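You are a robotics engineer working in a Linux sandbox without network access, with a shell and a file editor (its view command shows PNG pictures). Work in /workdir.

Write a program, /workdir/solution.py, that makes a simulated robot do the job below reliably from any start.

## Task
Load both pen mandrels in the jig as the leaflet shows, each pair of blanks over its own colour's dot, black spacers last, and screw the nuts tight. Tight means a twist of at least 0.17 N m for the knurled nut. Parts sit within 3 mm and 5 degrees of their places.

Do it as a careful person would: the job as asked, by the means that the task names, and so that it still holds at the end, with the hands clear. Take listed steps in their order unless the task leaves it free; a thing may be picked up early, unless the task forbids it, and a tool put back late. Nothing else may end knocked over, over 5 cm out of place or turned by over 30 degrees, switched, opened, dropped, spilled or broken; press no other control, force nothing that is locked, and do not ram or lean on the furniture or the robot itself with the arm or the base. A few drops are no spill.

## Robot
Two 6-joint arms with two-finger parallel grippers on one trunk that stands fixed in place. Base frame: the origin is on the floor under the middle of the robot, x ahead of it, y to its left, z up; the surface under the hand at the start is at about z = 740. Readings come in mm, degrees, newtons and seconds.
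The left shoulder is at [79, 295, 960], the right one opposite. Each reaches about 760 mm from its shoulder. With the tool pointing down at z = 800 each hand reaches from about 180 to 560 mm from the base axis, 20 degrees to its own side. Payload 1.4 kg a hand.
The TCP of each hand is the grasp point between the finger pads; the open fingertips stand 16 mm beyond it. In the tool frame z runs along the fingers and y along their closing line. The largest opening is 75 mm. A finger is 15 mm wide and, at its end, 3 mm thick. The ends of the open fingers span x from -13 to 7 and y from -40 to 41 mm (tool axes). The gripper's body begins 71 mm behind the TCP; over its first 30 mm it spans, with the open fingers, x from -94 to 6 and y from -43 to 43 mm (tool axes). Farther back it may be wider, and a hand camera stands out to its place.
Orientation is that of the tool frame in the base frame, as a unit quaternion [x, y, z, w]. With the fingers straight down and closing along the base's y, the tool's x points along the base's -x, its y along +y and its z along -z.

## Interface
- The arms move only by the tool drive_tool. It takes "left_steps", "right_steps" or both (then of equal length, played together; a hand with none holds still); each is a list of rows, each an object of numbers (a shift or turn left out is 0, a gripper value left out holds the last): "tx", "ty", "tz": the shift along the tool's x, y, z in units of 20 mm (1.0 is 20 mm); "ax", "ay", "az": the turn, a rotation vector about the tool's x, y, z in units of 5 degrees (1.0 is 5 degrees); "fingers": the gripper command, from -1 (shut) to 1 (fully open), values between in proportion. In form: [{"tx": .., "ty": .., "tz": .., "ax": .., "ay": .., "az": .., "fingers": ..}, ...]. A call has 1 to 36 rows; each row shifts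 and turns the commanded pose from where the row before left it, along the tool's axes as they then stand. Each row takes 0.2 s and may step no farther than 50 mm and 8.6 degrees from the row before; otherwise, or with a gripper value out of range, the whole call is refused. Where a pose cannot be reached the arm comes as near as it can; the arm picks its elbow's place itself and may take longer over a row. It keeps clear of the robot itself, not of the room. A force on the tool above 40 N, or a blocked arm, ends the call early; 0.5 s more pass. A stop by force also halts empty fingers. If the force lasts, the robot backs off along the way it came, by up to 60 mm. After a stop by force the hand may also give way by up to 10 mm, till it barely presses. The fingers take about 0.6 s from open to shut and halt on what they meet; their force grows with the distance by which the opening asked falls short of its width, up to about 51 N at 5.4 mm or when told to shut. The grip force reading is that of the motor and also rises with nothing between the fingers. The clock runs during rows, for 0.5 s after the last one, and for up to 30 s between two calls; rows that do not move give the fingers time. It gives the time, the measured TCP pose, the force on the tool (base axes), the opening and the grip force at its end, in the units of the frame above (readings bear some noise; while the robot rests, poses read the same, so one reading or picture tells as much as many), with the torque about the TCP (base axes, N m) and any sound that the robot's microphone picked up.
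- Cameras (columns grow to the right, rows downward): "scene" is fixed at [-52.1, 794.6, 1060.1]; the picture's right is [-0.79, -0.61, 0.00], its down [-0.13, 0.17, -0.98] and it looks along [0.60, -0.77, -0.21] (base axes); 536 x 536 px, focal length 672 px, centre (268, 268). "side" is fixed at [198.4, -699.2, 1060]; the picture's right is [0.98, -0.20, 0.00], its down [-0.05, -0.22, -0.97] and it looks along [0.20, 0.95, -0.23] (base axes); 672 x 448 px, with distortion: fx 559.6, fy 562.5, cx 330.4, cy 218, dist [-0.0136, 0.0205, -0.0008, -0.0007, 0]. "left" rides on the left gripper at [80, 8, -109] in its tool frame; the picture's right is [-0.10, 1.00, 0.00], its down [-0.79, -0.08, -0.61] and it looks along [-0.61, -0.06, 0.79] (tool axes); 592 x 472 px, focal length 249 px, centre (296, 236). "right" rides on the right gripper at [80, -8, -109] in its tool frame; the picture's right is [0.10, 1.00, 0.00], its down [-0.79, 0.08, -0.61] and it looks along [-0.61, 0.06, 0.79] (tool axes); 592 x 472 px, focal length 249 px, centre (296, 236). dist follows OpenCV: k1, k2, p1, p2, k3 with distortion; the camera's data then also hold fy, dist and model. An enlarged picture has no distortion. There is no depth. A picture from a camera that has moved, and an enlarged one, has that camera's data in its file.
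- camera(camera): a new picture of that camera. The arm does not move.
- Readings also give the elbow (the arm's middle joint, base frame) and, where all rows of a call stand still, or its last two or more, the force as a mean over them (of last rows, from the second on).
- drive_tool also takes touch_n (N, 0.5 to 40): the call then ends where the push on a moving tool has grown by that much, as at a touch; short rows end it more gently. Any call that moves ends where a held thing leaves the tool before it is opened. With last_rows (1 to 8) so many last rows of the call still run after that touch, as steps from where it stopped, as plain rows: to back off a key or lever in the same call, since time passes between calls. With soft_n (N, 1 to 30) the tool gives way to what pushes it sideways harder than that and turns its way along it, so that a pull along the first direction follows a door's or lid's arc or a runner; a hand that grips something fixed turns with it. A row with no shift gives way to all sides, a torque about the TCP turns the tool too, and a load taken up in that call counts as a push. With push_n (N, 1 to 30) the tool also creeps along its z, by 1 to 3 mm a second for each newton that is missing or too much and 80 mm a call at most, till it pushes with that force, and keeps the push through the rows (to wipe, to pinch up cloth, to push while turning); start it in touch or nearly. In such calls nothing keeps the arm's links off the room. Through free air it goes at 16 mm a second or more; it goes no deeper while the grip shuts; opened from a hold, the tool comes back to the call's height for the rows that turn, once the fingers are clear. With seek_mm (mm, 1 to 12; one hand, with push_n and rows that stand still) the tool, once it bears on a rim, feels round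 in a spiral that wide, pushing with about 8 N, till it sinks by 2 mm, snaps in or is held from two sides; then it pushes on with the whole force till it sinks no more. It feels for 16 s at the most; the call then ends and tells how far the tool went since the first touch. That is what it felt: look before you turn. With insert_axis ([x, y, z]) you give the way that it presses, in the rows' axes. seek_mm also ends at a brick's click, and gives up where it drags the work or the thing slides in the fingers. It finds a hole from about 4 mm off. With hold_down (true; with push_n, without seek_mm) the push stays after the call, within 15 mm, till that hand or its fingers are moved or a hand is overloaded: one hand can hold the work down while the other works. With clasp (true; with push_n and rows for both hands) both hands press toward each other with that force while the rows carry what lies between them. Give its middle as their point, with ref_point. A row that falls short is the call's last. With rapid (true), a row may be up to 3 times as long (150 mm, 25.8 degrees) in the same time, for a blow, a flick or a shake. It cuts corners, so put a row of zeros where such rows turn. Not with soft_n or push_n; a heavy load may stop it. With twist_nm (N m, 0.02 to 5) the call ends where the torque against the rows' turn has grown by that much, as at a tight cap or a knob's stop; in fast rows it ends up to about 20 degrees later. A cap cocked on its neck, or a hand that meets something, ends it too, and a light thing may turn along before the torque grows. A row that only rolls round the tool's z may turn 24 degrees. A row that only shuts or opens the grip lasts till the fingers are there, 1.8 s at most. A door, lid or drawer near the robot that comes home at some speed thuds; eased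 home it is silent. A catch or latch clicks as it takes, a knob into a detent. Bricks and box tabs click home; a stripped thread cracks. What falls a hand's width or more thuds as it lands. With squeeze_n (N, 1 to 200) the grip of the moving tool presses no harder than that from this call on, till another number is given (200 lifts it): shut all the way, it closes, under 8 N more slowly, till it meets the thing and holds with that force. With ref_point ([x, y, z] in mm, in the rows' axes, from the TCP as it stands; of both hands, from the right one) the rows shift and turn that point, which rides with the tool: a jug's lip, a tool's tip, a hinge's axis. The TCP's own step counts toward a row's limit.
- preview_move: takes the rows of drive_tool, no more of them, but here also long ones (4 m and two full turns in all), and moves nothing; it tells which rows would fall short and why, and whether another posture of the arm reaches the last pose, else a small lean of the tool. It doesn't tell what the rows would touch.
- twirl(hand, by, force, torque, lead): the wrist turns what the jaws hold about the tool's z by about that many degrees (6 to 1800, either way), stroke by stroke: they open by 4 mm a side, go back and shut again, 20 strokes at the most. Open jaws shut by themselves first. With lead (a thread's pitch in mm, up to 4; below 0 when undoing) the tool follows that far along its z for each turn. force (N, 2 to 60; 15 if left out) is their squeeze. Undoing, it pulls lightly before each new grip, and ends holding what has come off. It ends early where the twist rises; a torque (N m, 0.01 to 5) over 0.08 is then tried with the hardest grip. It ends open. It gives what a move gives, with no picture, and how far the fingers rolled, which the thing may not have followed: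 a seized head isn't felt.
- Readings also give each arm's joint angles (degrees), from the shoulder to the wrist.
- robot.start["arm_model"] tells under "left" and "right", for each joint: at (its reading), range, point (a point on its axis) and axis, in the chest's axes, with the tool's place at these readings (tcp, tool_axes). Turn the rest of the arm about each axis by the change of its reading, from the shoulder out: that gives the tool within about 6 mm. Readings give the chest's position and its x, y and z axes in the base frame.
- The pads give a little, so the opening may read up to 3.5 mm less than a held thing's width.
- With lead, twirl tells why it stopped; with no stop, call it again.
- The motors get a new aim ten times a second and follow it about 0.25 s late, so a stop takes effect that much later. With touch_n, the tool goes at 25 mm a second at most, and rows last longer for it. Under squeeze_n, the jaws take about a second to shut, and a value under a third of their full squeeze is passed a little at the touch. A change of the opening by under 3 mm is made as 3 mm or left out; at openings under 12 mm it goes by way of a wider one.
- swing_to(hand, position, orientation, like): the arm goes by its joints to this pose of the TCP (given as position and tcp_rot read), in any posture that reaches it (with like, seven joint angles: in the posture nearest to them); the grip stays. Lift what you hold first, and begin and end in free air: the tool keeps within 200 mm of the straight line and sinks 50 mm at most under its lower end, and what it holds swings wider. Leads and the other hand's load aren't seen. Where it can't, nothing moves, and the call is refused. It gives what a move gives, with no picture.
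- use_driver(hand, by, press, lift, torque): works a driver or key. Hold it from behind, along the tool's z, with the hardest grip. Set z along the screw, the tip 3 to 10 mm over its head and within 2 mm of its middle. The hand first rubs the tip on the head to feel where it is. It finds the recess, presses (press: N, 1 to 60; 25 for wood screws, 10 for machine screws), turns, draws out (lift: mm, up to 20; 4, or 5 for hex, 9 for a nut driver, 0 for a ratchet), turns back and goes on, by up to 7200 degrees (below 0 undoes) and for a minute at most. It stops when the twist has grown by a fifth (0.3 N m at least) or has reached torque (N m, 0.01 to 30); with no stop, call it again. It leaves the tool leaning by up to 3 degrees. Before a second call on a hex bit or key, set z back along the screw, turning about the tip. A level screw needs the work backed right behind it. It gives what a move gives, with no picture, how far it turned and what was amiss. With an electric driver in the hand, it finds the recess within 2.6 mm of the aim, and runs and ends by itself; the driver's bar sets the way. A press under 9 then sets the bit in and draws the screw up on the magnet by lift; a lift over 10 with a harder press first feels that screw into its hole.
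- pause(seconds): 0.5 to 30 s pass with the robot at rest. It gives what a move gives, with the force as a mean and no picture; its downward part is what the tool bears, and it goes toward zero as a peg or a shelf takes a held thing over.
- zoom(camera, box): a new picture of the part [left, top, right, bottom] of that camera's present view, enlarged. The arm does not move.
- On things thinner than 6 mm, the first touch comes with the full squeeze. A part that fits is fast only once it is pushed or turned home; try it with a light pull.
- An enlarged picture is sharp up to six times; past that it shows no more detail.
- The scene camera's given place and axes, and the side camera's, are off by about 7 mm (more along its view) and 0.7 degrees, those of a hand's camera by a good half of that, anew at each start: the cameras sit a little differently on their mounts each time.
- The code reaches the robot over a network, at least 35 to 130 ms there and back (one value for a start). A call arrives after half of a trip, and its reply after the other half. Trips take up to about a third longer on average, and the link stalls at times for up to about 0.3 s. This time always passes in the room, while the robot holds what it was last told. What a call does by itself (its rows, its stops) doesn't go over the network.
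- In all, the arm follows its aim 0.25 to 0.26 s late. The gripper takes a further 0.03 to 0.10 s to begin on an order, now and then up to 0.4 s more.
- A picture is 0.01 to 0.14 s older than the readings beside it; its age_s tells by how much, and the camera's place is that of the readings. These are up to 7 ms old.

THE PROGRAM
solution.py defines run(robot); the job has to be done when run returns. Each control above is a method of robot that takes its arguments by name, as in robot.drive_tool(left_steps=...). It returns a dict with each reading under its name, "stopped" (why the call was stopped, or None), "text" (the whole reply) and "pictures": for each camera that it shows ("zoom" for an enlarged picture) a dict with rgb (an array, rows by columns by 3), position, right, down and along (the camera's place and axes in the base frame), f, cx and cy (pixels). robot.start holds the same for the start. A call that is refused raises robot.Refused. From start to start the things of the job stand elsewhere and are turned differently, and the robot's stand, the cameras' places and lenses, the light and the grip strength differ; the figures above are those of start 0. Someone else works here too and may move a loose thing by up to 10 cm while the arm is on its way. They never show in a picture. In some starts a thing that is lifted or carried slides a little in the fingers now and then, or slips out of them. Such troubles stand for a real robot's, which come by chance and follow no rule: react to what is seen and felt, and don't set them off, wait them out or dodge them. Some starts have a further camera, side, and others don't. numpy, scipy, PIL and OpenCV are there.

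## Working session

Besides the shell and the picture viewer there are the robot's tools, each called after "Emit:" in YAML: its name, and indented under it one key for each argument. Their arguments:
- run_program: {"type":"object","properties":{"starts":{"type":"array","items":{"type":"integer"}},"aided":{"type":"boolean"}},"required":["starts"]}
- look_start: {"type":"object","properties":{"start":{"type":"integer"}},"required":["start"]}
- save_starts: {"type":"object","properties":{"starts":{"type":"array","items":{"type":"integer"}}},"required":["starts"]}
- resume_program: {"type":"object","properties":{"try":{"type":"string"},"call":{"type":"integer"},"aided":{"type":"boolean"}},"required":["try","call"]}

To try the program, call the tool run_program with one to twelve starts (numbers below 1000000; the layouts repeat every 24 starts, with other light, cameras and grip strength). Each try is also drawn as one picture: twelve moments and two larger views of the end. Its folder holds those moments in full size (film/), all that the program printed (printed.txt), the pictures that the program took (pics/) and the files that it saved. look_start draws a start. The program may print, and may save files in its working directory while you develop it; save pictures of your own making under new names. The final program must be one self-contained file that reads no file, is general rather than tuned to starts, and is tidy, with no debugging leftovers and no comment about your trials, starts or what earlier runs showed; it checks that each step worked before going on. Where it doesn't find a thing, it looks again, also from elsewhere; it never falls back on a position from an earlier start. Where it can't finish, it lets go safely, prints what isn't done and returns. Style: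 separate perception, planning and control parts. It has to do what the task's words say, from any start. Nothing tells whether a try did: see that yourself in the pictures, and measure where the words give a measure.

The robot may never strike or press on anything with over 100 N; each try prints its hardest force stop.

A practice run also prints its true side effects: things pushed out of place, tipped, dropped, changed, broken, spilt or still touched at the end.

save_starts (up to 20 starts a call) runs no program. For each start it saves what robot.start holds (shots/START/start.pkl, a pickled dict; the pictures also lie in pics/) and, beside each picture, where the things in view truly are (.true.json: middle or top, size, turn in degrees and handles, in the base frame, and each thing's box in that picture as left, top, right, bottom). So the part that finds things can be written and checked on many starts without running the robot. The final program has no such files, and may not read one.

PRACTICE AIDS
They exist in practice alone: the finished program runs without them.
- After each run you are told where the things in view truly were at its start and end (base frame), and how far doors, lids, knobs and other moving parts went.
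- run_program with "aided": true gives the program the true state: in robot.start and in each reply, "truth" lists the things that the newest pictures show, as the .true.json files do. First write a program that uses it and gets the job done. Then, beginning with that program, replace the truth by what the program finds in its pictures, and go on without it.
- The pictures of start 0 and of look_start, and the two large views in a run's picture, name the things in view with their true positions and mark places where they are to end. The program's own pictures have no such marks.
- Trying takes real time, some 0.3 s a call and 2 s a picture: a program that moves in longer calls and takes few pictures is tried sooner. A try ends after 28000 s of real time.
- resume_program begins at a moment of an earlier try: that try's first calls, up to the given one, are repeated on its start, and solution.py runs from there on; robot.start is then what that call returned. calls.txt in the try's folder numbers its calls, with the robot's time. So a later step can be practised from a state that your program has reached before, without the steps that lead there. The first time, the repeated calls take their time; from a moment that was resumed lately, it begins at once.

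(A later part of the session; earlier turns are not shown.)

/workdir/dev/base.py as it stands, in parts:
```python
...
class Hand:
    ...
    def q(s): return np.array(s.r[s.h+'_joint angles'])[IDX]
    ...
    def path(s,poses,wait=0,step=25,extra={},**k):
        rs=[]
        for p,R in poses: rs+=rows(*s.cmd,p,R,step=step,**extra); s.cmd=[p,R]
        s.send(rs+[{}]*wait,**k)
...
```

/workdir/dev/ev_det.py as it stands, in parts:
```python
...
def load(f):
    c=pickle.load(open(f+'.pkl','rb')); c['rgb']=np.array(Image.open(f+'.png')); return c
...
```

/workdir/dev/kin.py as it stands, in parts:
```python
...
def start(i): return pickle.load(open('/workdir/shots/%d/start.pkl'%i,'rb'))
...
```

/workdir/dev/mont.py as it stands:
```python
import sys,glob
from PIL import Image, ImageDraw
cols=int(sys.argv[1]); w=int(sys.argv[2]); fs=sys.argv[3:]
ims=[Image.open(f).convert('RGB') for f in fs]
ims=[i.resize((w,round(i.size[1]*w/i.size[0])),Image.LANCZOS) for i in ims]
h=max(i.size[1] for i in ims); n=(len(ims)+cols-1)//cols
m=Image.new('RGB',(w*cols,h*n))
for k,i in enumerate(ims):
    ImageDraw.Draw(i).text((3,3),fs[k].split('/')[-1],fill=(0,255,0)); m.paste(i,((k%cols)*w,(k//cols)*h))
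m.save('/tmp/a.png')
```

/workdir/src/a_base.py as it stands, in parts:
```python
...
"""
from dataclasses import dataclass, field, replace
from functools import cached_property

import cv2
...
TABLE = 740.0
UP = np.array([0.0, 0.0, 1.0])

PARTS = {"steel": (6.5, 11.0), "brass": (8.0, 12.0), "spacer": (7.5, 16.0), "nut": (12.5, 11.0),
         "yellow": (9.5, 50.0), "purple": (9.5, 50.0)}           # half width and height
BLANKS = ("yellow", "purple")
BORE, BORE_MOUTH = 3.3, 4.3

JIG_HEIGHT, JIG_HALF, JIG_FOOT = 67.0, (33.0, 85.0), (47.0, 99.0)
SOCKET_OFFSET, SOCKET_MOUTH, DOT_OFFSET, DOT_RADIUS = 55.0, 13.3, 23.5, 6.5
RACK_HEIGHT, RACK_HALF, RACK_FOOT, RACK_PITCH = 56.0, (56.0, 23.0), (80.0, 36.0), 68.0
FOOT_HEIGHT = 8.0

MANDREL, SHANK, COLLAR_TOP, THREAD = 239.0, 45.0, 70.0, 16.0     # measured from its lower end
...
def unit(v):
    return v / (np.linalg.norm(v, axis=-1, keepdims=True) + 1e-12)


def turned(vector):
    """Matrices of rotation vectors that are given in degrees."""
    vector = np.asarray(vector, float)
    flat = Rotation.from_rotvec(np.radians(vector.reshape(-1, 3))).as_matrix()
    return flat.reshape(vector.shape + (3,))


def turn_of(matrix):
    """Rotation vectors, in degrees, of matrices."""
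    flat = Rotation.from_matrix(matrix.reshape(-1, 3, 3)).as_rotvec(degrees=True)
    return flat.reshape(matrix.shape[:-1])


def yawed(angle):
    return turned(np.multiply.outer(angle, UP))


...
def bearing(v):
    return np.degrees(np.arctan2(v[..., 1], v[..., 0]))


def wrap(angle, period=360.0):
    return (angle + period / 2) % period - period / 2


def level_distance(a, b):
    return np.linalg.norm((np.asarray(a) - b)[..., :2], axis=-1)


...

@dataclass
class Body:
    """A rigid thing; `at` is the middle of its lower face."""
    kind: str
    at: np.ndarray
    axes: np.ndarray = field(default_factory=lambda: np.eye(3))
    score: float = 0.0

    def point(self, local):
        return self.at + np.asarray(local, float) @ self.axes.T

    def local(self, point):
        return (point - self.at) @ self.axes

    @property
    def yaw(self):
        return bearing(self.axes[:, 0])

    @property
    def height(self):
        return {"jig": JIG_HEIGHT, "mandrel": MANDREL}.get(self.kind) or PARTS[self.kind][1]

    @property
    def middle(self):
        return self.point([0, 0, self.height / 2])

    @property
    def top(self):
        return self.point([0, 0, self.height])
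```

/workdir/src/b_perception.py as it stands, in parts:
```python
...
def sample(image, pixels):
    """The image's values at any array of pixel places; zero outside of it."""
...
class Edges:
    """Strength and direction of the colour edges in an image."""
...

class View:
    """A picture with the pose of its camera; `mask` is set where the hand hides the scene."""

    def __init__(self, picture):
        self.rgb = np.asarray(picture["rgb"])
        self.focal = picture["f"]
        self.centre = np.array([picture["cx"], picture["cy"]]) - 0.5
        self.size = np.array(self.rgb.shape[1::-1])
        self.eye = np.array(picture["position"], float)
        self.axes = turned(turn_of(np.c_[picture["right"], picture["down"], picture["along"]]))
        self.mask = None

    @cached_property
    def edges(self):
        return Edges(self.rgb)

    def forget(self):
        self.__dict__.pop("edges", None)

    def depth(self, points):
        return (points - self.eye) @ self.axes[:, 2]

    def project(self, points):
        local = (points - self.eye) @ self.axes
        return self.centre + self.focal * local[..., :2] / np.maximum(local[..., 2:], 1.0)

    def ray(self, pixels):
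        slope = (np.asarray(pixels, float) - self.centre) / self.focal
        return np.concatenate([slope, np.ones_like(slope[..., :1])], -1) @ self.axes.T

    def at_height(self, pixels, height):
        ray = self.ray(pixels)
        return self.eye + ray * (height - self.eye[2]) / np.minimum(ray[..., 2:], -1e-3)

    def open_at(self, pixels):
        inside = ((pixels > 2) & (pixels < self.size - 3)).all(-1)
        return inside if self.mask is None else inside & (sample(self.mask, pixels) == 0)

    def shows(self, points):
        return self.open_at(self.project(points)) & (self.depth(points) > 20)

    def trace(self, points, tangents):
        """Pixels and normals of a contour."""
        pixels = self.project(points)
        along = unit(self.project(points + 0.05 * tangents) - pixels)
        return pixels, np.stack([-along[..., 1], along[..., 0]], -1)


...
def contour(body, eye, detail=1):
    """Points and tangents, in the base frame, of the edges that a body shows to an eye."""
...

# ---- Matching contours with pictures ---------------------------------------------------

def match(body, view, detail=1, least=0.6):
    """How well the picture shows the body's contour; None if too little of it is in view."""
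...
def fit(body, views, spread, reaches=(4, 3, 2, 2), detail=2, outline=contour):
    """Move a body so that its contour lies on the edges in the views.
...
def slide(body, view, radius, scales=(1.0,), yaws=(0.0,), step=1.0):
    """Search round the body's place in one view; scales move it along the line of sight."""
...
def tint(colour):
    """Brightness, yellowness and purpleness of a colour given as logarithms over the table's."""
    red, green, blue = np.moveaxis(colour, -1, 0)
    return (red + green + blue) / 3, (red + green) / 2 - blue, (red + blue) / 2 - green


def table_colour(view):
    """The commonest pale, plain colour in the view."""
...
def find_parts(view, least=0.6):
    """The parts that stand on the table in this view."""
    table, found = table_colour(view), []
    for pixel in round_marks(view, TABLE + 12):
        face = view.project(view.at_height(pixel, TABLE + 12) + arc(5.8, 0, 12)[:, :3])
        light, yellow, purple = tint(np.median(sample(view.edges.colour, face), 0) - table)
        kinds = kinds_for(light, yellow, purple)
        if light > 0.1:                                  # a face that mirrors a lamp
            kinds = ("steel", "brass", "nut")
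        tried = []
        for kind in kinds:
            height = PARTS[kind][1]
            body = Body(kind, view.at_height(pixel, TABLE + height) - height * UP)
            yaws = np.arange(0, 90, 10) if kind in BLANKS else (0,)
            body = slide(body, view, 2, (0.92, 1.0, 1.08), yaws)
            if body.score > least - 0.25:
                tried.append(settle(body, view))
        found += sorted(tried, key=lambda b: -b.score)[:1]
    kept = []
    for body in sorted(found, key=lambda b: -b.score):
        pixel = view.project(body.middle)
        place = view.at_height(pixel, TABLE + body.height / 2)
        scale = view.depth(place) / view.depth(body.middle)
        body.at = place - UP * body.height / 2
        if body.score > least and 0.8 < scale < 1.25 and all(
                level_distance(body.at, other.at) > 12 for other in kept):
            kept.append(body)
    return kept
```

```bash
cd /workdir; cat >> src/a_base.py <<'E'

    @property
    def pose(self):
        return pose_of(self.at, self.axes)

    def posed(self, pose):
        return replace(self, at=pose[:3, 3].copy(), axes=pose[:3, :3].copy())
E
python3 - <<'E'
s=open('/workdir/src/a_base.py').read()
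s=s.replace('''@dataclass
class Body:''','''def pose_of(place, axes):
    """Homogeneous matrices of places and axes."""
    place, axes = np.asarray(place, float), np.asarray(axes, float)
    pose = np.zeros(np.broadcast_shapes(place.shape[:-1], axes.shape[:-2]) + (4, 4))
    pose[..., :3, :3], pose[..., :3, 3], pose[..., 3, 3] = axes, place, 1.0
    return pose


def shifted(pose, shift):
    return pose_of(pose[..., :3, 3] + shift, pose[..., :3, :3])


def carried(pose, points):
    """Points given in a pose's own axes, in the frame of that pose."""
    return points @ np.swapaxes(pose[..., :3, :3], -1, -2) + pose[..., None, :3, 3]


def difference(goal, pose):
    """The shift and the turn that take pose to goal."""
    turn = turn_of(goal[..., :3, :3] @ np.swapaxes(pose[..., :3, :3], -1, -2))
    return np.concatenate([goal[..., :3, 3] - pose[..., :3, 3], turn], -1)


@dataclass(eq=False)
class Body:''')
open('/workdir/src/a_base.py','w').write(s)
E
cat > /tmp/k.py <<'E'
import sys; sys.path.insert(0,'/workdir/dev')
exec(open('/workdir/src/a_base.py').read())
import pickle
from scipy.optimize import least_squares
np.set_printoptions(precision=2,suppress=True,linewidth=200)
JOINTS=[0,1,3,4,5,6]
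class K:
    def __init__(s,start,side):
        m=start['arm_model'][side]; pick=lambda k:np.array(m[k],float)[JOINTS]
        s.zero=pick('at'); s.points=pick('point')+[0,0,960]; s.h=unit(pick('axis')); s.tool=pose_of(np.array(m['tcp'])+[0,0,960],turned(turn_of(np.array(m['tool_axes']).T)))
        s.cent=np.array([s.points[0],(s.points[1]+s.points[2])/2,(s.points[2]+s.points[3])/2,s.points[4],s.points[5],carried(s.tool,np.array([[-35,0,-100.]]))[0]])
    def chain(s,q):
        R=turned((q-s.zero)[...,None]*s.h); T=pose_of(s.points-np.einsum('...ij,...j->...i',R,s.points),R)
        for i in range(1,6): T[...,i,:,:]=T[...,i-1,:,:]@T[...,i,:,:]
        return T
    def grav(s,q,M):
        T=s.chain(q); ap=lambda p:np.einsum('...ij,...j->...i',T[...,:3,:3],p)
        c=ap(s.cent)+T[...,:3,3]; p=ap(s.points)+T[...,:3,3]; a=ap(s.h)
        m=M[::-1].cumsum()[::-1]; mom=(c*M[:,None])[...,::-1,:].cumsum(-2)[...,::-1,:]-p*m[:,None]
        return (np.cross(mom,[0,0,-9.81e-3])*a).sum(-1)
D=pickle.load(open('/workdir/dev/pnp.pkl','rb'))
M=np.array([0,1.3,1.0,.4,.4,.7])
for mode in ('dir','dir+sign','sign'):
  print(mode)
  for st in (0,3,14,17):
    S=pickle.load(open('/workdir/shots/%d/start.pkl'%st,'rb'))
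    for h in ('left','right'):
        ks=[k for k in D if k[:2]==(st,h)]
        if len(ks)<8: continue
        k=K(S,h); q=np.array([D[x]['q'] for x in ks])
        for i,x in enumerate(ks):
            f=lambda qq:np.r_[((k.chain(qq)[5]@k.tool)[:3,3]-D[x]['pose'][0])/.05,(qq-q[i])/.03]
            q[i]=least_squares(f,q[i]).x
        T0=k.chain(q)[:,5]@k.tool; mount=np.linalg.inv(T0[0])@pose_of(D[ks[0]]['C0'],D[ks[0]]['R0'])
        allq=[pickle.load(open('/workdir/runs/009_start%d/%s%02d_0.pkl'%(st,h,max(0,x[2]-1)),'rb'))['q'] for x in ks]
        d=np.clip((q-np.array(allq))/.5,-1,1); tau=k.grav(q,M); sg=np.tanh(tau/.1)
        Tt=pose_of(np.array([D[x]['C'] for x in ks]),np.array([D[x]['R'] for x in ks]))
        sig=np.r_[[3]*6,10,10,5,1,1,1,4,4,4,.4,.4,.4,[1]*6,[.3*('dir' in mode)+1e-6]*6,[.3*('sign' in mode)+1e-6]*6]
        def res(x):
            x=x*sig
            qq=q+x[:6]+x[18:24]*tau+x[24:30]*d+x[30:36]*sg
            T=pose_of(x[6:9],turned(x[9:12]))@k.chain(qq)[:,5]@k.tool@mount@pose_of(x[12:15],turned(x[15:18]))
            return difference(T,Tt)
        r=least_squares(lambda x:np.r_[(res(x)/[.6,.6,.6,.12,.12,.12]).ravel(),x],np.zeros(36),loss='soft_l1'); e=res(r.x); x=r.x*sig
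        print(st,h[0],len(ks),'med',np.median(np.abs(e),0)*1.48,'cmp',x[19:24],'dir',x[24:30],'sg',x[31:36])
        if mode=='dir': print('      off',x[:6],'base',x[6:12],'mnt',x[12:18])
E
python3 /tmp/k.py
```

```text
dir
0 l 22 med [0.75 0.7  1.   0.15 0.19 0.1 ] cmp [ 0.03  0.14  0.08  0.9  -0.05] dir [-0.16 -0.07 -0.03 -0.05 -0.06 -0.11] sg [ 0. -0.  0.  0.  0.]
      off [ 0.09  0.6  -0.48  0.9   2.28  1.25] base [23.11 -0.25 -4.42 -0.05 -1.34 -0.54] mnt [ 2.54  3.73  0.1  -0.11  0.07 -0.03]
0 r 22 med [1.21 0.47 0.89 0.1  0.16 0.09] cmp [ 0.01 -0.1   0.55  0.21  0.01] dir [-0.16  0.01  0.04 -0.05 -0.12 -0.02] sg [0. 0. 0. 0. 0.]
      off [-0.2   0.37  0.59  0.53  0.93  2.05] base [12.98 -1.42 -0.53 -0.04 -0.69  0.41] mnt [-4.99  1.14  1.18  0.2  -0.36 -0.09]
3 l 22 med [0.31 0.41 0.37 0.04 0.07 0.07] cmp [ 0.04 -0.02  0.26  0.77 -0.02] dir [-0.15 -0.05 -0.01 -0.04 -0.09 -0.06] sg [ 0.  0. -0.  0.  0.]
      off [-0.41 -0.19  0.76 -1.49 -0.49  0.86] base [ 6.76  1.4   1.02  0.06 -0.74 -0.24] mnt [-4.88  2.89  3.64 -0.1  -0.19 -0.06]
3 r 18 med [0.15 0.32 0.27 0.05 0.04 0.07] cmp [ 0.04 -0.01  0.3   0.49 -0.01] dir [-0.15 -0.03 -0.01 -0.01 -0.05 -0.01] sg [ 0.  0. -0. -0.  0.]
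      off [-0.59  0.21 -0.03 -2.38 -1.83  0.21] base [ 0.77 -4.79 -0.7  -0.19 -0.64 -0.07] mnt [-0.48 -0.64 -7.71  0.19  0.37  0.28]
14 l 22 med [0.66 0.65 0.4  0.06 0.12 0.11] cmp [ 0.06  0.14 -0.06  0.46 -0.03] dir [-0.14 -0.08  0.04  0.04 -0.05 -0.03] sg [-0.  0.  0.  0.  0.]
      off [-0.79  0.26 -0.65  2.71 -2.02  2.18] base [25.03  5.34 -4.16 -0.   -0.97 -0.36] mnt [ 1.53  2.18 -2.37 -0.12  0.1  -0.  ]
14 r 21 med [0.55 0.56 0.96 0.06 0.15 0.09] cmp [ 0.04 -0.1   0.25  1.27  0.01] dir [-0.15 -0.06 -0.02  0.01 -0.04 -0.04] sg [ 0.  0. -0.  0.  0.]
      off [-0.86  0.49  0.88  3.03 -1.27 -6.85] base [33.29 -0.77 -6.61 -0.25 -1.38  0.41] mnt [ 0.94  0.26  1.68  0.14 -0.13 -0.2 ]
17 l 22 med [0.75 0.74 0.5  0.12 0.16 0.09] cmp [ 0.04 -0.09  0.32  0.66  0.01] dir [-0.19 -0.03 -0.02 -0.08 -0.06 -0.07] sg [-0.  0. -0. -0.  0.]
      off [-0.04  0.28  0.56 -2.28  0.59 -2.39] base [ 1.3  -1.86 -0.81  0.08 -0.59 -0.08] mnt [0.38 2.57 0.97 0.03 0.39 0.32]
17 r 12 med [0.68 0.31 0.71 0.11 0.24 0.06] cmp [ 0.04 -0.12  0.2   0.23 -0.  ] dir [-0.15  0.    0.01 -0.02 -0.07 -0.06] sg [-0.  0. -0.  0.  0.]
      off [-0.28 -0.    0.03  2.76  0.48  0.41] base [10.02  2.64 -5.69  0.15 -0.26  0.39] mnt [-3.62  4.25 -3.89  0.45 -0.33 -0.12]
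dir+sign
0 l 22 med [0.75 0.7  1.   0.15 0.19 0.1 ] cmp [ 0.03  0.14  0.07  0.87 -0.05] dir [-0.16 -0.07 -0.02 -0.05 -0.06 -0.11] sg [ 0.01 -0.    0.1   0.01 -0.04]
0 r 22 med [1.21 0.47 0.9  0.1  0.16 0.09] cmp [ 0.01 -0.1   0.55  0.27  0.01] dir [-0.15  0.01  0.04 -0.05 -0.12 -0.02] sg [ 0.    0.01  0.02 -0.03  0.01]
3 l 22 med [0.34 0.45 0.37 0.03 0.07 0.08] cmp [ 0.05 -0.03  0.28  0.3  -0.02] dir [-0.15 -0.05 -0.01 -0.04 -0.09 -0.06] sg [-0.    0.01 -0.01  0.13 -0.02]
3 r 18 med [0.18 0.3  0.29 0.06 0.05 0.06] cmp [ 0.04 -0.01  0.31 -0.05 -0.01] dir [-0.16 -0.03 -0.01 -0.01 -0.04 -0.01] sg [ 0.   -0.   -0.02  0.21 -0.01]
14 l 22 med [0.61 0.64 0.4  0.08 0.11 0.11] cmp [ 0.06  0.13 -0.05 -0.12 -0.02] dir [-0.15 -0.08  0.04  0.04 -0.06 -0.03] sg [ 0.   -0.01  0.03  0.19 -0.02]
14 r 21 med [0.55 0.59 0.96 0.1  0.14 0.08] cmp [ 0.04 -0.09  0.27  0.64  0.01] dir [-0.15 -0.06 -0.02  0.01 -0.03 -0.04] sg [0.   0.01 0.02 0.19 0.01]
17 l 22 med [0.73 0.66 0.52 0.11 0.16 0.09] cmp [ 0.03 -0.1   0.36 -0.86  0.01] dir [-0.2  -0.03 -0.02 -0.08 -0.06 -0.06] sg [ 0.    0.01 -0.01  0.39  0.01]
17 r 12 med [0.68 0.31 0.71 0.1  0.24 0.06] cmp [ 0.04 -0.12  0.2   0.21 -0.  ] dir [-0.15  0.    0.01 -0.02 -0.07 -0.06] sg [-0.    0.    0.02  0.01 -0.  ]
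sign
0 l 22 med [1.02 0.81 0.97 0.1  0.16 0.3 ] cmp [ 0.01  0.03  0.29  1.17 -0.  ] dir [-0. -0. -0. -0. -0. -0.] sg [ 0.01  0.    0.09  0.02 -0.  ]
0 r 22 med [1.38 0.59 0.84 0.15 0.17 0.14] cmp [-0.   -0.06  0.57  0.53 -0.01] dir [-0. -0.  0. -0. -0.  0.] sg [ 0.    0.01  0.02 -0.08 -0.01]
3 l 22 med [0.52 0.88 0.21 0.09 0.04 0.13] cmp [ 0.04 -0.01  0.41  0.08 -0.02] dir [-0.  0.  0. -0.  0.  0.] sg [-0.    0.01 -0.01  0.09 -0.02]
3 r 18 med [0.22 0.56 0.37 0.08 0.08 0.15] cmp [ 0.04  0.05  0.3  -0.35 -0.04] dir [-0. -0.  0.  0. -0.  0.] sg [ 0.   -0.   -0.02  0.08 -0.03]
14 l 22 med [0.84 0.66 0.55 0.09 0.11 0.19] cmp [ 0.04  0.04  0.03 -0.38 -0.03] dir [-0. -0.  0.  0. -0. -0.] sg [ 0.    0.    0.03  0.13 -0.02]
14 r 21 med [0.51 0.92 0.98 0.09 0.16 0.17] cmp [ 0.04 -0.06  0.26 -0.06  0.03] dir [-0.  0. -0.  0. -0.  0.] sg [0.   0.01 0.02 0.22 0.03]
17 l 22 med [1.22 1.35 0.56 0.16 0.16 0.11] cmp [ 0.05 -0.17  0.56 -1.03 -0.01] dir [-0. -0.  0.  0.  0.  0.] sg [-0.    0.01 -0.02  0.17 -0.01]
17 r 12 med [0.8  0.92 0.62 0.11 0.2  0.16] cmp [ 0.04 -0.17  0.27  0.49  0.01] dir [-0. -0.  0.  0. -0. -0.] sg [-0.    0.    0.02  0.03  0.01]
```

```bash
cd /workdir; python3 - <<'E'
s=open('src/b_perception.py').read()
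old=s[s.index('class View:'):s.index('    def depth(self')]
new='''class View:
    """A picture with the pose of its camera; `mask` is set where the hand hides the scene."""

    def __init__(self, picture):
        self.rgb = np.asarray(picture["rgb"])
        self.focal = picture["f"]
        self.centre = np.array([picture["cx"], picture["cy"]]) - 0.5
        self.pose = pose_of(picture["position"],
                            turned(turn_of(np.c_[picture["right"], picture["down"], picture["along"]])))
        self.mask = None

    eye = property(lambda self: self.pose[:3, 3])
    axes = property(lambda self: self.pose[:3, :3])
    size = property(lambda self: np.array(self.rgb.shape[1::-1]))

    @cached_property
    def edges(self):
        return Edges(self.rgb)

    def forget(self):
        self.__dict__.pop("edges", None)

    def cut(self, points, border=25):
        """The part of the view round these points; None if few of them are in it."""
        shown = self.shows(points)
        if shown.mean() < 0.3:
            return None
        pixels = self.project(points[shown])
        low = np.maximum(pixels.min(0) - border, 0).astype(int)
        window = tuple(slice(low[k], int(pixels[:, k].max() + border)) for k in (1, 0))
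        part = copy(self)
        part.forget()
        part.rgb, part.centre = self.rgb[window], self.centre - low
        part.mask = None if self.mask is None else self.mask[window].copy()
        return part

'''
s=s.replace(old,new)
s=s.replace('''        if light > 0.1:                                  # a face that mirrors a lamp
            kinds = ("steel", "brass", "nut")
''','''        if kinds == ("steel",):
            kinds += ("spacer",)
        if light > 0.1:                                  # a face that mirrors a lamp
            kinds = ("steel", "brass", "nut")
''')
s=s.replace('body = slide(body, view, 2, (0.92, 1.0, 1.08), yaws)','body = slide(body, view, 3, (0.92, 1.0, 1.08), yaws)')
s+='''

# ---- Finding the jig and the mandrels --------------------------------------------------

def views_of(body, views):
    cuts = [view.cut(contour(body, view.eye)[0]) for view in views]
    return [cut for cut in cuts if cut is not None]


def confirm(body, views, spread, reaches=(6, 4, 3, 2)):
    """Fit a body to all views that show it, and rate it by the better half of them."""
    cuts = views_of(body, views)
    body = fit(body, cuts, spread, reaches)
    scores = sorted(match(body, cut, 1, 0.3) or 0.0 for cut in cuts)
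    body.score = float(np.mean(scores[len(scores) // 2:])) if scores else 0.0
    return body


def dots(view):
    """Places on the level of the jig's plate where the view shows a yellow or a purple dot."""
    _, yellow, purple = tint(view.edges.colour - table_colour(view))
    places = []
    for blobs in ((yellow > 0.75) & (purple < -0.2), (purple > 0.25) & (yellow < 0.1)):
        _, _, stats, pixels = cv2.connectedComponentsWithStats(blobs.astype(np.uint8))
        corners = view.at_height(pixels[1:, None] + [[0, 0], [1, 0], [0, 1]], TABLE + JIG_HEIGHT)
        cell = np.abs(np.cross(corners[:, 1] - corners[:, 0], corners[:, 2] - corners[:, 0])[:, 2])
        share = stats[1:, cv2.CC_STAT_AREA] * cell / (np.pi * DOT_RADIUS ** 2)
        places.append(corners[(share > 0.5) & (share < 1.7), 0])
    view.forget()
    return places


def find_jig(views):
    """The jig, with its y toward the purple dot; None if it is not seen."""
    tried = []
    for view in views:
        for yellow, purple in product(*dots(view)):
            if abs(level_distance(yellow, purple) - 2 * SOCKET_OFFSET) < 8:
                for side in (1, -1):
                    axes = yawed(bearing(purple - yellow) - 90 * side)
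                    at = (yellow + purple) / 2 + axes @ [DOT_OFFSET, 0, -JIG_HEIGHT]
                    jig = fit(Body("jig", at, axes), [view], [4, 4, 4, 0, 0, 3], (6, 4, 3, 2))
                    jig.score, jig.colours = match(jig, view, 1, 0.5) or 0.0, ("yellow", "purple")[::side]
                    tried.append(jig)
        view.forget()
    best = max(tried, key=lambda jig: jig.score, default=None)
    return confirm(best, views, [4, 4, 3, 0, 0, 3]) if best and best.score > 0.5 else None


def find_rods(views, count, cell=3.0):
    """The likeliest places of upright mandrels, voted for by the upright edges in the views."""
    xs, ys = np.arange(*AREA[0], cell), np.arange(*AREA[1], cell)
    grid = np.stack(np.meshgrid(xs, ys, [0.0], indexing="ij"), -1).reshape(-1, 3).astype(np.float32)
    votes, chances = np.zeros(len(grid)), np.zeros(len(grid))
    for view in views:
        blurred = cv2.GaussianBlur(view.edges.direction, (0, 0), 2.5)
        near = np.nonzero(view.shows(grid + (TABLE + 110) * UP))[0]
        for height in np.arange(90, 200, 12):
            pixels, normals = view.trace(grid[near] + (TABLE + height) * UP, UP)
            shown, (x, y), seen = view.open_at(pixels), normals.T, sample(blurred, pixels)
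            votes[near] += shown * np.clip(seen[:, 0] * (x * x - y * y) + 2 * seen[:, 1] * x * y, 0, 0.5)
            chances[near] += shown
        view.forget()
    merit = (votes / (chances + 8)).reshape(len(xs), len(ys))
    peaks = np.flatnonzero(merit == cv2.dilate(merit, np.ones((13, 13))))
    return grid[peaks[np.argsort(-merit.ravel()[peaks])[:count]]]


def find_mandrels(views):
    """The two mandrels and their rack; None if they are not seen."""
    rods = [confirm(Body("mandrel", place + (TABLE + RACK_SEAT) * UP), views, [3, 3, 0, 0, 0, 0])
            for place in find_rods(views, 6)]
    pairs = [(a, b) for a, b in combinations(rods, 2)
             if abs(level_distance(a.at, b.at) - RACK_PITCH) < 7 and min(a.score, b.score) > 0.4]
    if not pairs:
        return None
    a, b = max(pairs, key=lambda pair: pair[0].score + pair[1].score)
    axes = yawed(bearing(b.at - a.at))
    return replace(a, axes=axes), replace(b, axes=axes), Body("rack", (a.at + b.at) / 2 - RACK_SEAT * UP, axes)


# ---- The hand's own fingertips ---------------------------------------------------------

def find_fingertips(views, expected):
    """Pixels of the two dark fingertips, in views that differ only in what lies behind them."""
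    grey = np.percentile([cv2.cvtColor(view.rgb, cv2.COLOR_RGB2GRAY) for view in views], 80, axis=0)
    tips = []
    for column, row in expected.astype(int):
        top, left = max(row - 60, 0), column - 70
        patch = grey[top:, left:column + 70]
        dark, light = np.percentile(patch, 3), np.median(patch)
        cover = np.clip((light - patch) / (light - dark) * 1.6 - 0.3, 0, 1)
        _, labels = cv2.connectedComponents((cover > 0.5).astype(np.uint8))
        finger = labels == np.bincount(labels[-1], minlength=2)[1:].argmax() + 1
        cover *= cv2.dilate(finger.astype(np.uint8), np.ones((3, 3)))
        if not 200 < cover.sum() < 6000:
            return None
        end = np.interp(30.0, cover.sum(1).cumsum(), np.arange(len(cover)) + 0.5)
        cap = cover[:int(end) + 6].sum(0)
        tips.append([left + cap @ np.arange(len(cap)) / cap.sum(), top + end])
    return np.array(tips)
'''
open('src/b_perception.py','w').write(s)
s=open('src/a_base.py').read()
s=s.replace('''from dataclasses import dataclass, field, replace
from functools import cached_property
''','''from copy import copy
from dataclasses import dataclass, field, replace
from functools import cached_property
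from itertools import combinations, product
''')
s=s.replace('''UP = np.array([0.0, 0.0, 1.0])
''','''AREA = ((190.0, 760.0), (-680.0, 680.0))                         # the table within the arms' reach
UP = np.array([0.0, 0.0, 1.0])
''')
s=s.replace('''FOOT_HEIGHT = 8.0
''','''FOOT_HEIGHT, RACK_SEAT = 8.0, 11.0
''')
s=s.replace('''BLANKS = ("yellow", "purple")
''','''BLANKS = ("yellow", "purple")
COUNTS = {"steel": 4, "brass": 2, "spacer": 2, "nut": 2, "yellow": 2, "purple": 2}
''')
s=s.replace('''    score: float = 0.0
''','''    score: float = 0.0
    colours: tuple = ()
''')
s=s.replace('{"jig": JIG_HEIGHT, "mandrel": MANDREL}','{"jig": JIG_HEIGHT, "rack": RACK_HEIGHT, "mandrel": MANDREL}')
open('src/a_base.py','w').write(s)
E
cat > src/c_calibration.py <<'E'

# ======================================================================================
# Calibration: where the arms truly are, from what their cameras see
# ======================================================================================

JOINTS = [0, 1, 3, 4, 5, 6]
LINK_MASSES = np.array([0.0, 1.3, 1.0, 0.4, 0.4, 0.7])
TURN_WEIGHT = np.array([1, 1, 1, 3.5, 3.5, 3.5])        # weighs mm against degrees
FINGERTIP = np.array([5.0, 39.0, 14.0])                 # as the camera sees it, in the open hand

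# An arm's errors: joint offsets, sag per N m, gear play, the pose of its foot and of its camera.
OFFSET, SAG, PLAY, FOOT, MOUNT = (slice(6 * k, 6 * k + 6) for k in range(5))
USUAL_ERRORS = np.array([0, 0, 0, 0, 0, 0,
                         0, 0.04, 0, 0.28, 0.6, 0,
                         -0.15, -0.04, 0, -0.03, -0.07, -0.05,
                         0, 0, 0, 0, -0.8, 0,
                         0, 0, 0, 0, 0, 0])
ERROR_SPREAD = np.array([0.8, 0.8, 1, 3, 2.5, 3.5,
                         0.001, 0.03, 0.12, 0.3, 0.5, 0.1,
                         0.02, 0.03, 0.03, 0.04, 0.04, 0.04,
                         3, 3, 5, 0.4, 0.6, 0.3,
                         3.5, 3.5, 3.5, 0.3, 0.3, 0.3])


class Chain:
    """An arm's kinematics, as its motors read it and as it truly stands."""

    def __init__(self, start, side):
        model = start["arm_model"][side]
        chest = pose_of(start["chest position"], np.transpose(start["chest axes"]))
        self.zero, limits, points, hinges = (np.array(model[key], float)[JOINTS]
                                             for key in ("at", "range", "point", "axis"))
        self.limits = limits + [4, -4]
        self.limits[2, 0] = 24                           # keeps the elbow bent
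        self.points, self.hinges = carried(chest, points), unit(hinges @ chest[:3, :3].T)
        self.tool = chest @ pose_of(model["tcp"], turned(turn_of(np.transpose(model["tool_axes"]))))
        self.read_mount = np.linalg.inv(self.tool) @ View(start["pictures"][side]).pose
        self.twists = np.zeros((6, 4, 4))
        self.twists[:, :3, :3] = np.cross(np.eye(3), self.hinges[:, None])
        self.twists[:, :3, 3] = np.cross(self.points, self.hinges)
        p = self.points
        self.mass_points = np.array([p[0], (p[1] + p[2]) / 2, (p[2] + p[3]) / 2, p[4], p[5],
                                     carried(self.tool, np.array([[-35.0, 0, -100]]))[0]])
        self.errors = USUAL_ERRORS.copy()

    def read_links(self, joints):
        """How each link has moved from where the arm's model gives it."""
        angle = np.radians(joints - self.zero)[..., None, None]
        links = np.eye(4) + np.sin(angle) * self.twists + (1 - np.cos(angle)) * (self.twists @ self.twists)
        for i in range(1, 6):
            links[..., i, :, :] = links[..., i - 1, :, :] @ links[..., i, :, :]
        return links

    @staticmethod
    def riding(links, points, weight=1.0):
        """One point on each link, or with weight 0 one direction."""
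        return (links[..., :3, :3] @ points[..., None])[..., 0] + weight * links[..., :3, 3]

    def loads(self, joints):
        """The torque of the arm's weight on each joint."""
        links = self.read_links(joints)
        outward = np.triu(np.ones((6, 6))) * LINK_MASSES
        moments = (outward @ self.riding(links, self.mass_points)
                   - outward.sum(1)[:, None] * self.riding(links, self.points))
        return (np.cross(moments, -9.81e-3 * UP) * self.riding(links, self.hinges, 0)).sum(-1)

    def links(self, joints, play=0.0, errors=None):
        errors = self.errors if errors is None else errors
        true = joints + errors[..., OFFSET] + errors[..., SAG] * self.loads(joints) + errors[..., PLAY] * play
        lean = turned(errors[..., FOOT][..., 3:])
        foot = pose_of(errors[..., FOOT][..., :3] + self.points[0] - lean @ self.points[0], lean)
        return foot[..., None, :, :] @ self.read_links(true)

    def read_pose(self, joints):
        return self.read_links(joints)[..., 5, :, :] @ self.tool

    def pose(self, joints, play=0.0, errors=None):
        return self.links(joints, play, errors)[..., 5, :, :] @ self.tool

    def mount(self, errors=None):
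        shift, turn = np.split((self.errors if errors is None else errors)[..., MOUNT], 2, -1)
        return self.read_mount @ pose_of(shift, turned(turn))

    def jacobian(self, links):
        """Shift and turn of the tool for a degree of each joint."""
        hinges = self.riding(links, self.hinges, 0)
        arms = (links[..., 5, :, :] @ self.tool)[..., None, :3, 3] - self.riding(links, self.points)
        return np.swapaxes(np.concatenate([np.radians(np.cross(hinges, arms)), hinges], -1), -1, -2)

    def solve(self, goals, near=None, rounds=14):
        """Joint readings that put the true tool at the goals, and which of them get there."""
        joints = np.zeros(goals.shape[:-2] + (6,)) + (self.guess(goals) if near is None else near)
        for _ in range(rounds):
            links = self.links(joints)
            miss = difference(goals, links[..., 5, :, :] @ self.tool) * TURN_WEIGHT
            if np.abs(miss).max() < 0.01:
                break
            slope = self.jacobian(links) * TURN_WEIGHT[:, None]
            across = np.swapaxes(slope, -1, -2)
            step = np.linalg.solve(across @ slope + 0.01 * np.eye(6), across @ miss[..., None])[..., 0]
            step /= np.maximum(1, np.abs(step).max(-1, keepdims=True) / 25)
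            joints = np.clip(joints + step, *self.limits.T)
        return joints, np.abs(miss).max(-1) < 0.2

    def guess(self, goals):
        wrists = carried(goals, np.array([[-43.0, 0, -165]]))[..., 0, :]
        swing = wrap(bearing(wrists - self.points[0]) - bearing(self.points[3] - self.points[0]))
        joints = np.zeros(swing.shape + (6,)) + [0, 25, 95, 20, 90, 0]
        joints[..., 0] = self.zero[0] + swing * self.hinges[0, 2]
        return joints

    def joints_at(self, pose, joints, trust):
        """Joint readings, made finer by a read pose whose six figures are good to trust."""
        slope = self.jacobian(self.read_links(joints)) / np.c_[trust]
        miss = difference(pose, self.read_pose(joints)) / trust
        return joints + np.linalg.solve(slope.T @ slope + np.eye(6) / 0.1 ** 2, slope.T @ miss)


@dataclass(eq=False)
class Shot:
    """A wide view from a hand, with the parts found in it as (kind, pixel, score, yaw)."""
    chain: Chain
    joints: np.ndarray
    play: np.ndarray
    view: View
    sightings: list

    def place_camera(self):
        self.view.pose = self.chain.pose(self.joints, self.play) @ self.chain.mount()

    def part(self, index):
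        kind, pixel, score, yaw = self.sightings[index]
        half = PARTS[kind][1] / 2
        return Body(kind, self.view.at_height(pixel, TABLE + half) - half * UP, yawed(yaw), score)


def align(shot, known):
    """Turn a shot's camera so that the parts it sees fall on those known before."""
    seen = [shot.part(i) for i in range(len(shot.sightings))]
    if not seen or not known:
        return
    rays, goals = (unit(np.array([part.middle for part in parts]) - shot.view.eye) for parts in (seen, known))
    alike = np.array([[a.kind == b.kind for b in known] for a in seen])
    turns = np.stack(np.meshgrid(*[np.arange(-10.0, 10.1)] * 3), -1).reshape(-1, 3)
    apart = 2 - 2 * (rays @ np.swapaxes(turned(turns), 1, 2)) @ goals.T
    merit = (alike * np.exp(-apart / np.radians(1.6) ** 2)).max(2).sum(1) - (turns ** 2).sum(1) / 150
    if merit.max() > 1.8:
        shot.view.pose = pose_of(shot.view.eye, turned(turns[merit.argmax()]) @ shot.view.axes)


def gather(shots, tolerance):
    """Group the sightings by the part that they show: (part, [(shot, index), ...])."""
    groups = []
    for shot in shots:
        for index in range(len(shot.sightings)):
            part = shot.part(index)
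            apart = [level_distance(part.at, other.at) if other.kind == part.kind and members[-1][0] is not shot
                     else np.inf for other, members in groups]
            if min(apart, default=np.inf) < tolerance:
                other, members = groups[int(np.argmin(apart))]
                members.append((shot, index))
                other.at = other.at + (part.at - other.at) / len(members)
                other.score += part.score
            else:
                groups.append((part, [(shot, index)]))
    return groups


def adjust(chains, shots, groups, fingertips):
    """Fit the arms' errors to the sightings; returns the median miss in pixels."""
    groups = [group for group in groups if len(group[1]) > 1]
    seen = [(shots.index(shot), k, *shot.sightings[i][1]) for k, (_, members) in enumerate(groups)
            for shot, i in members]
    seen = np.array(seen).reshape(-1, 4)
    which, mark = seen[:, :2].astype(int).T
    size = len(USUAL_ERRORS)
    middles = [part.middle for part, _ in groups]
    usual = np.concatenate([USUAL_ERRORS] * len(chains) + middles)
    spread = np.concatenate([ERROR_SPREAD] * len(chains) + [[50, 50, 0.2]] * len(groups))
    values = np.concatenate([chain.errors for chain in chains] + middles)

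    def pixels(cameras, points, view):
        local = ((points - cameras[..., :3, 3])[..., None, :] @ cameras[..., :3, :3])[..., 0, :]
        return view.centre + view.focal * local[..., :2] / local[..., 2:]

    def misses(trials):
        points, found = trials[:, size * len(chains):].reshape(len(trials), -1, 3), []
        for k, chain in enumerate(chains):
            own = [i for i, shot in enumerate(shots) if shot.chain is chain]
            if not own:
                continue
            errors, view, rows = trials[:, None, size * k:size * (k + 1)], shots[own[0]].view, np.isin(which, own)
            joints, play = np.array([shots[i].joints for i in own]), np.array([shots[i].play for i in own])
            cameras = (chain.pose(joints, play, errors) @ chain.mount(errors))[:, np.searchsorted(own, which[rows])]
            found.append(pixels(cameras, points[:, mark[rows]], view) - seen[rows, 2:])
            if fingertips.get(chain) is not None:
                found.append(pixels(chain.mount(errors), FINGERTIP * [[1, -1, 1], [1, 1, 1]], view)
                             - fingertips[chain])
        return np.concatenate(found, 1)

    miss = np.zeros((0, 2))
    for scale in (40, 20, 8, 4, 2, 2):
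        trials = misses(values + np.vstack([np.zeros(len(values)), np.diag(spread * 1e-3)]))
        miss, slope = trials[0], (trials[1:] - trials[0]).reshape(len(values), -1) * 1e3
        trust = np.repeat(1 / (1 + (miss ** 2).sum(1) / scale ** 2), 2)
        values = values - spread * np.linalg.solve((slope * trust) @ slope.T + np.eye(len(values)),
                                                   (slope * trust) @ miss.ravel() + (values - usual) / spread)
    for k, chain in enumerate(chains):
        chain.errors = values[size * k:size * (k + 1)]
    for shot in shots:
        shot.place_camera()
    return float(np.median(np.linalg.norm(miss, axis=1))) if len(miss) else np.inf
E
cat runs/009_start0/calls.txt | head -8; ls runs/009_start0/film runs/009_start0/pics | head -30
```

```text
1 5.8 s drive_tool
2 8.2 s drive_tool
3 8.3 s camera
4 8.6 s zoom
5 8.8 s zoom
6 15.1 s drive_tool
7 15.1 s camera
8 15.4 s zoom
runs/009_start0/film:
00_0s.png
01_22s.png
02_33s.png
03_55s.png
04_78s.png
05_92s.png
06_117s.png
07_132s.png
08_159s.png
09_186s.png
10_210s.png
11_235s.png

runs/009_start0/pics:
000_left.json
000_left.png
000_right.json
000_right.png
000_scene.json
000_scene.png
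000_side.json
000_side.png
004_left.json
004_left.png
005_zoom.json
005_zoom.png
006_zoom.json
006_zoom.png
009_left.json
```

```bash
cd /workdir; python3 dev/mont.py 4 400 shots/{1,2,4,5,6,9,12,14,16,20,21,23}/pics/*scene.png
```

```text
(no output)
```

View /tmp/a.png

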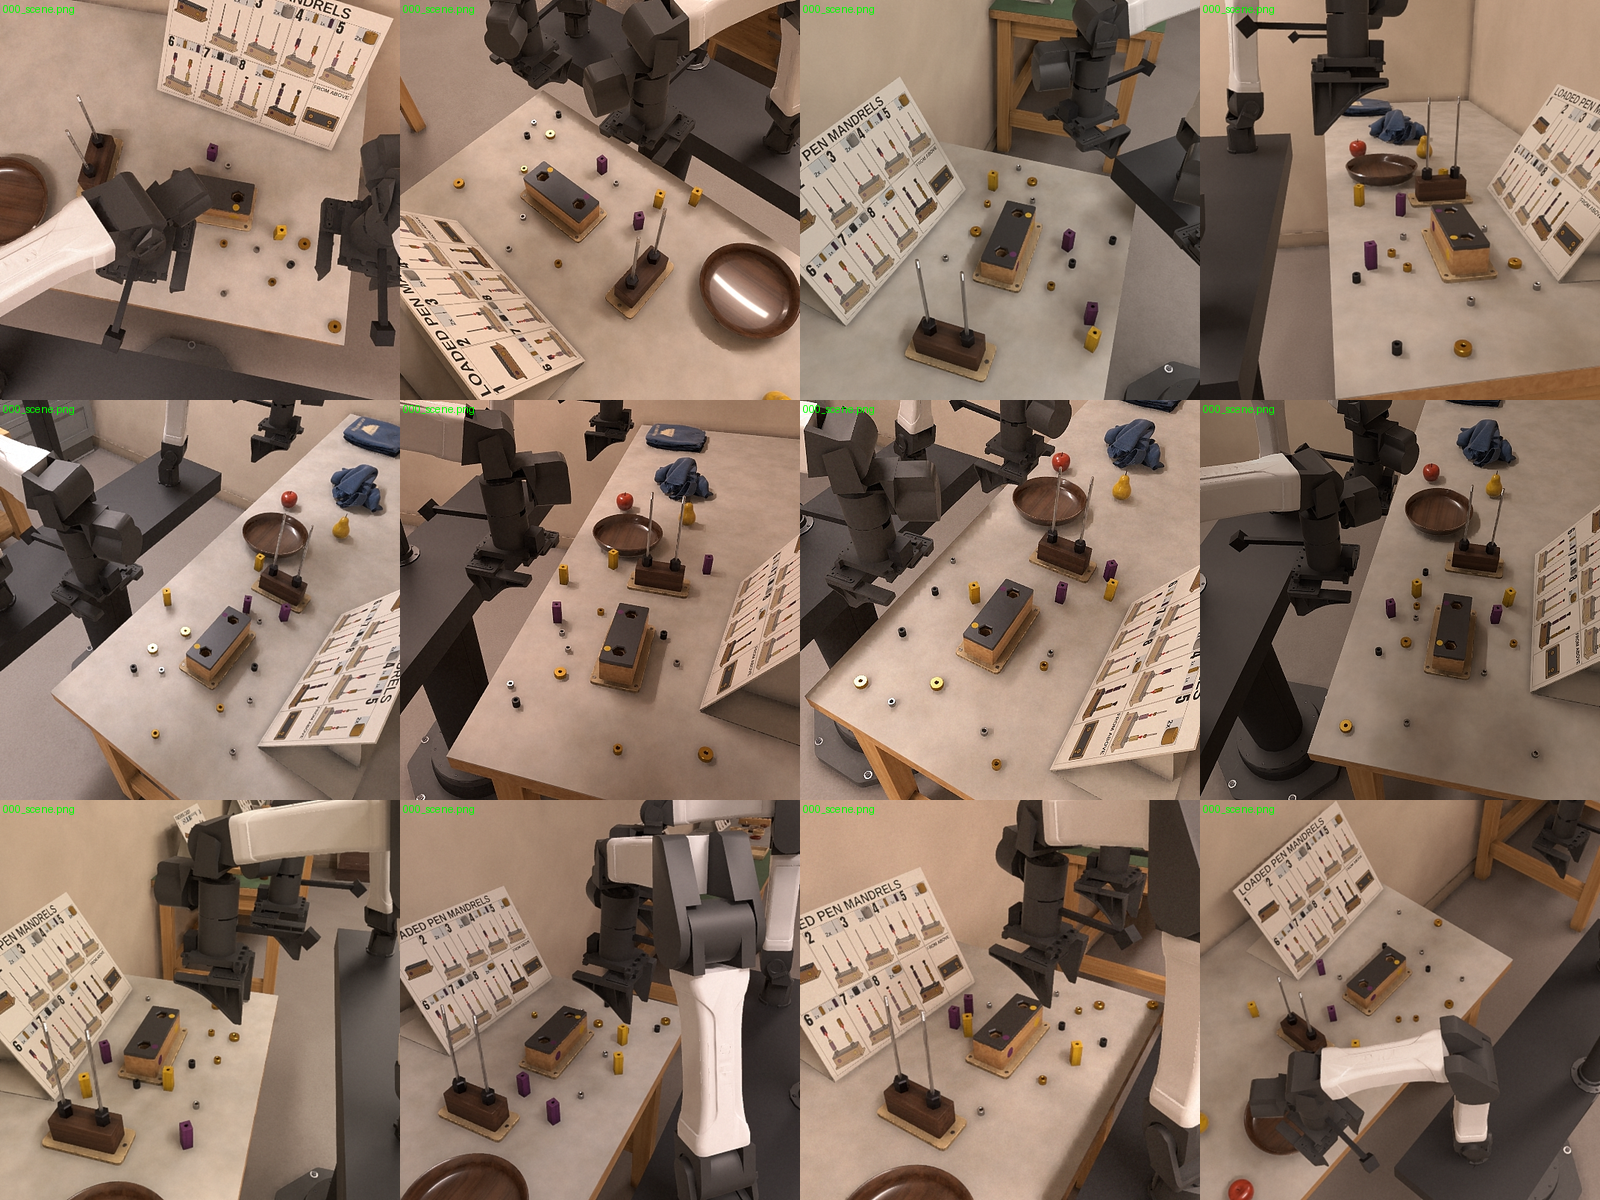

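```bash
cd /workdir; cat > dev/build.py <<'E'
import sys,glob
parts=sorted(glob.glob('/workdir/src/[a-z]_*.py'))
s='\n'.join(open(p).read().rstrip('\n')+'\n' for p in parts)
for extra in sys.argv[1:]:
    s+='\n\n'+open('/workdir/dev/%s.py'%extra).read()
open('/workdir/solution.py','w').write(s)
compile(s,'solution.py','exec'); print(len(s.splitlines()),'lines')
E
cat > dev/lib.py <<'E'
import glob,pickle,json,sys,time,os
from PIL import Image
for p in sorted(glob.glob('/workdir/src/[a-z]_*.py')): exec(compile(open(p).read(),p,'exec'))
np.set_printoptions(precision=2,suppress=True,linewidth=200)
def start(i): return pickle.load(open('/workdir/shots/%d/start.pkl'%i,'rb'))
def kind_of(n): return next((k for k in PARTS if k in n),'mandrel')
def things(i):
    th={}
    for f in glob.glob('/workdir/shots/%d/pics/*.true.json'%i):
        for t in json.load(open(f))['things']: th[(t['name'],tuple(t['centre']))]=t
    return list(th.values())
def load(f):
    c=pickle.load(open(f+'.pkl','rb')); c['rgb']=np.array(Image.open(f+'.png')); return c
def draw(view,pts,col=(0,255,0),img=None,k=1):
    img=cv2.resize(view.rgb,None,fx=k,fy=k,interpolation=cv2.INTER_CUBIC) if img is None else img
    for u in (view.project(pts)+.5)*k-.5:
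        if np.abs(u).max()<1e4: cv2.circle(img,tuple(np.round(u*8).astype(int)),6,col,-1,cv2.LINE_AA,3)
    return img
E
cat > /tmp/t.py <<'E'
exec(open('/workdir/dev/lib.py').read())
def tri(obs):
    A=np.zeros((3,3));b=np.zeros(3)
    for s,uv in obs:
        v=View(start(s)['pictures']['scene']); d=unit(v.ray(np.array(uv)*(v.size[0]/400 if s else 1))); P=np.eye(3)-np.outer(d,d); A+=P; b+=P@v.eye
    return np.linalg.solve(A,b)
print('beam top',tri([(6,(222,73)),(5,(92,150)),(0,(353,430))]),'low',tri([(6,(221,97)),(0,(353,512))]))
for s,uv in ((1,(157,92)),(1,(360,155)),(2,(185,360)),(6,(258,346)),(9,(300,308)),(12,(250,370)),(20,(330,206)),(23,(102,178))):
    v=View(start(s)['pictures']['scene']); M=np.mean([t['centre'] for t in things(s) if 'mandrel' in t['name']],0)
    print(s,'leaflet foot',v.at_height(np.array(uv)*v.size[0]/400,740),'jig',M+[-30,-250,0])
for s,uv in ((2,(348,290)),(6,(277,135)),(9,(228,135)),(12,(250,100)),(20,(245,108))):
    v=View(start(s)['pictures']['scene']); M=np.mean([t['centre'] for t in things(s) if 'mandrel' in t['name']],0)
    print(s,'bowl',v.at_height(np.array(uv)*v.size[0]/400,775),'rack',M)
print([t for t in things(0) if 'mandrel' in t['name']][0])
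for s in range(24):
    T=things(s); M=[t for t in T if 'mandrel' in t['name']]; P=np.array([t['centre'] for t in T if 'mandrel' not in t['name']]); c=np.mean([t['centre'] for t in M],0)
    print(s,len(T),c[:2],[t.get('yaw') for t in M],P.min(0)[:2],P.max(0)[:2])
E
python3 /tmp/t.py
```

```text
beam top [165.7  413.29 841.15] low [178.42 398.49 773.13]
1 leaflet foot [731.4  173.02 740.  ] jig [490.   0. 871.]
1 leaflet foot [ 657.96 -304.13  740.  ] jig [490.   0. 871.]
2 leaflet foot [656.69 277.35 740.  ] jig [440.   0. 871.]
6 leaflet foot [ 682.51 -201.15  740.  ] jig [490. -50. 871.]
9 leaflet foot [ 658.55 -152.69  740.  ] jig [490. -50. 871.]
12 leaflet foot [ 657.19 -173.51  740.  ] jig [440.  50. 871.]
20 leaflet foot [ 168.81 -406.19  740.  ] jig [490. -50. 871.]
23 leaflet foot [705.67 136.28 740.  ] jig [540.  50. 871.]
2 bowl [353.12 435.07 775.  ] rack [470. 250. 871.]
6 bowl [416.92 341.56 775.  ] rack [520. 200. 871.]
9 bowl [410.94 340.85 775.  ] rack [520. 200. 871.]
12 bowl [356.87 439.23 775.  ] rack [470. 300. 871.]
20 bowl [ 608.81 -923.71  775.  ] rack [520. 200. 871.]
{'name': 'pen mandrel', 'centre': [486.0, 350.0, 871.0], 'size': [22.0, 25.0, 239.0], 'yaw': -90.0, 'tilt': 0, 'foot_top_z': [751.0, 990.0]}
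0 16 [520. 350.] [-90.0, -90.0] [ 289. -175.] [454. 341.]
1 16 [520. 250.] [-90.0, -90.0] [ 281. -286.] [593. 220.]
2 16 [470. 250.] [-90.0, -90.0] [ 236. -233.] [597. 223.]
3 16 [520. 200.] [-90.0, -90.0] [ 276. -306.] [634. 215.]
4 16 [ 650.5 -226. ] [-135.0, -135.0] [ 242. -609.] [ 580. -124.]
5 16 [520. 200.] [-90.0, -90.0] [ 294. -306.] [592. 278.]
6 16 [520. 200.] [-90.0, -90.0] [ 297. -295.] [648. 245.]
7 16 [470. 200.] [-90.0, -90.0] [ 248. -307.] [564. 154.]
8 16 [520. 300.] [-90.0, -90.0] [ 271. -201.] [574. 263.]
9 16 [520. 200.] [-90.0, -90.0] [ 288. -274.] [675. 288.]
10 16 [570. 300.] [-90.0, -90.0] [ 362. -210.] [631. 342.]
11 16 [470. 250.] [-90.0, -90.0] [ 232. -231.] [595. 359.]
12 16 [470. 300.] [-90.0, -90.0] [ 243. -197.] [604. 308.]
13 16 [470. 300.] [-90.0, -90.0] [ 230. -225.] [605. 242.]
14 16 [570. 300.] [-90.0, -90.0] [ 360. -196.] [728. 247.]
15 16 [470. 250.] [-90.0, -90.0] [ 228. -278.] [588. 226.]
16 16 [570. 350.] [-90.0, -90.0] [ 380. -158.] [632. 315.]
17 16 [470. 300.] [-90.0, -90.0] [ 241. -246.] [563. 212.]
18 16 [470. 250.] [-90.0, -90.0] [ 231. -269.] [587. 158.]
19 16 [570. 250.] [-90.0, -90.0] [ 334. -272.] [638. 227.]
20 16 [520. 200.] [-90.0, -90.0] [ 299. -272.] [617. 143.]
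21 16 [470. 300.] [-90.0, -90.0] [ 223. -229.] [571. 236.]
22 16 [470. 300.] [-90.0, -90.0] [ 240. -229.] [566. 247.]
23 16 [570. 300.] [-90.0, -90.0] [ 349. -232.] [730. 327.]
```

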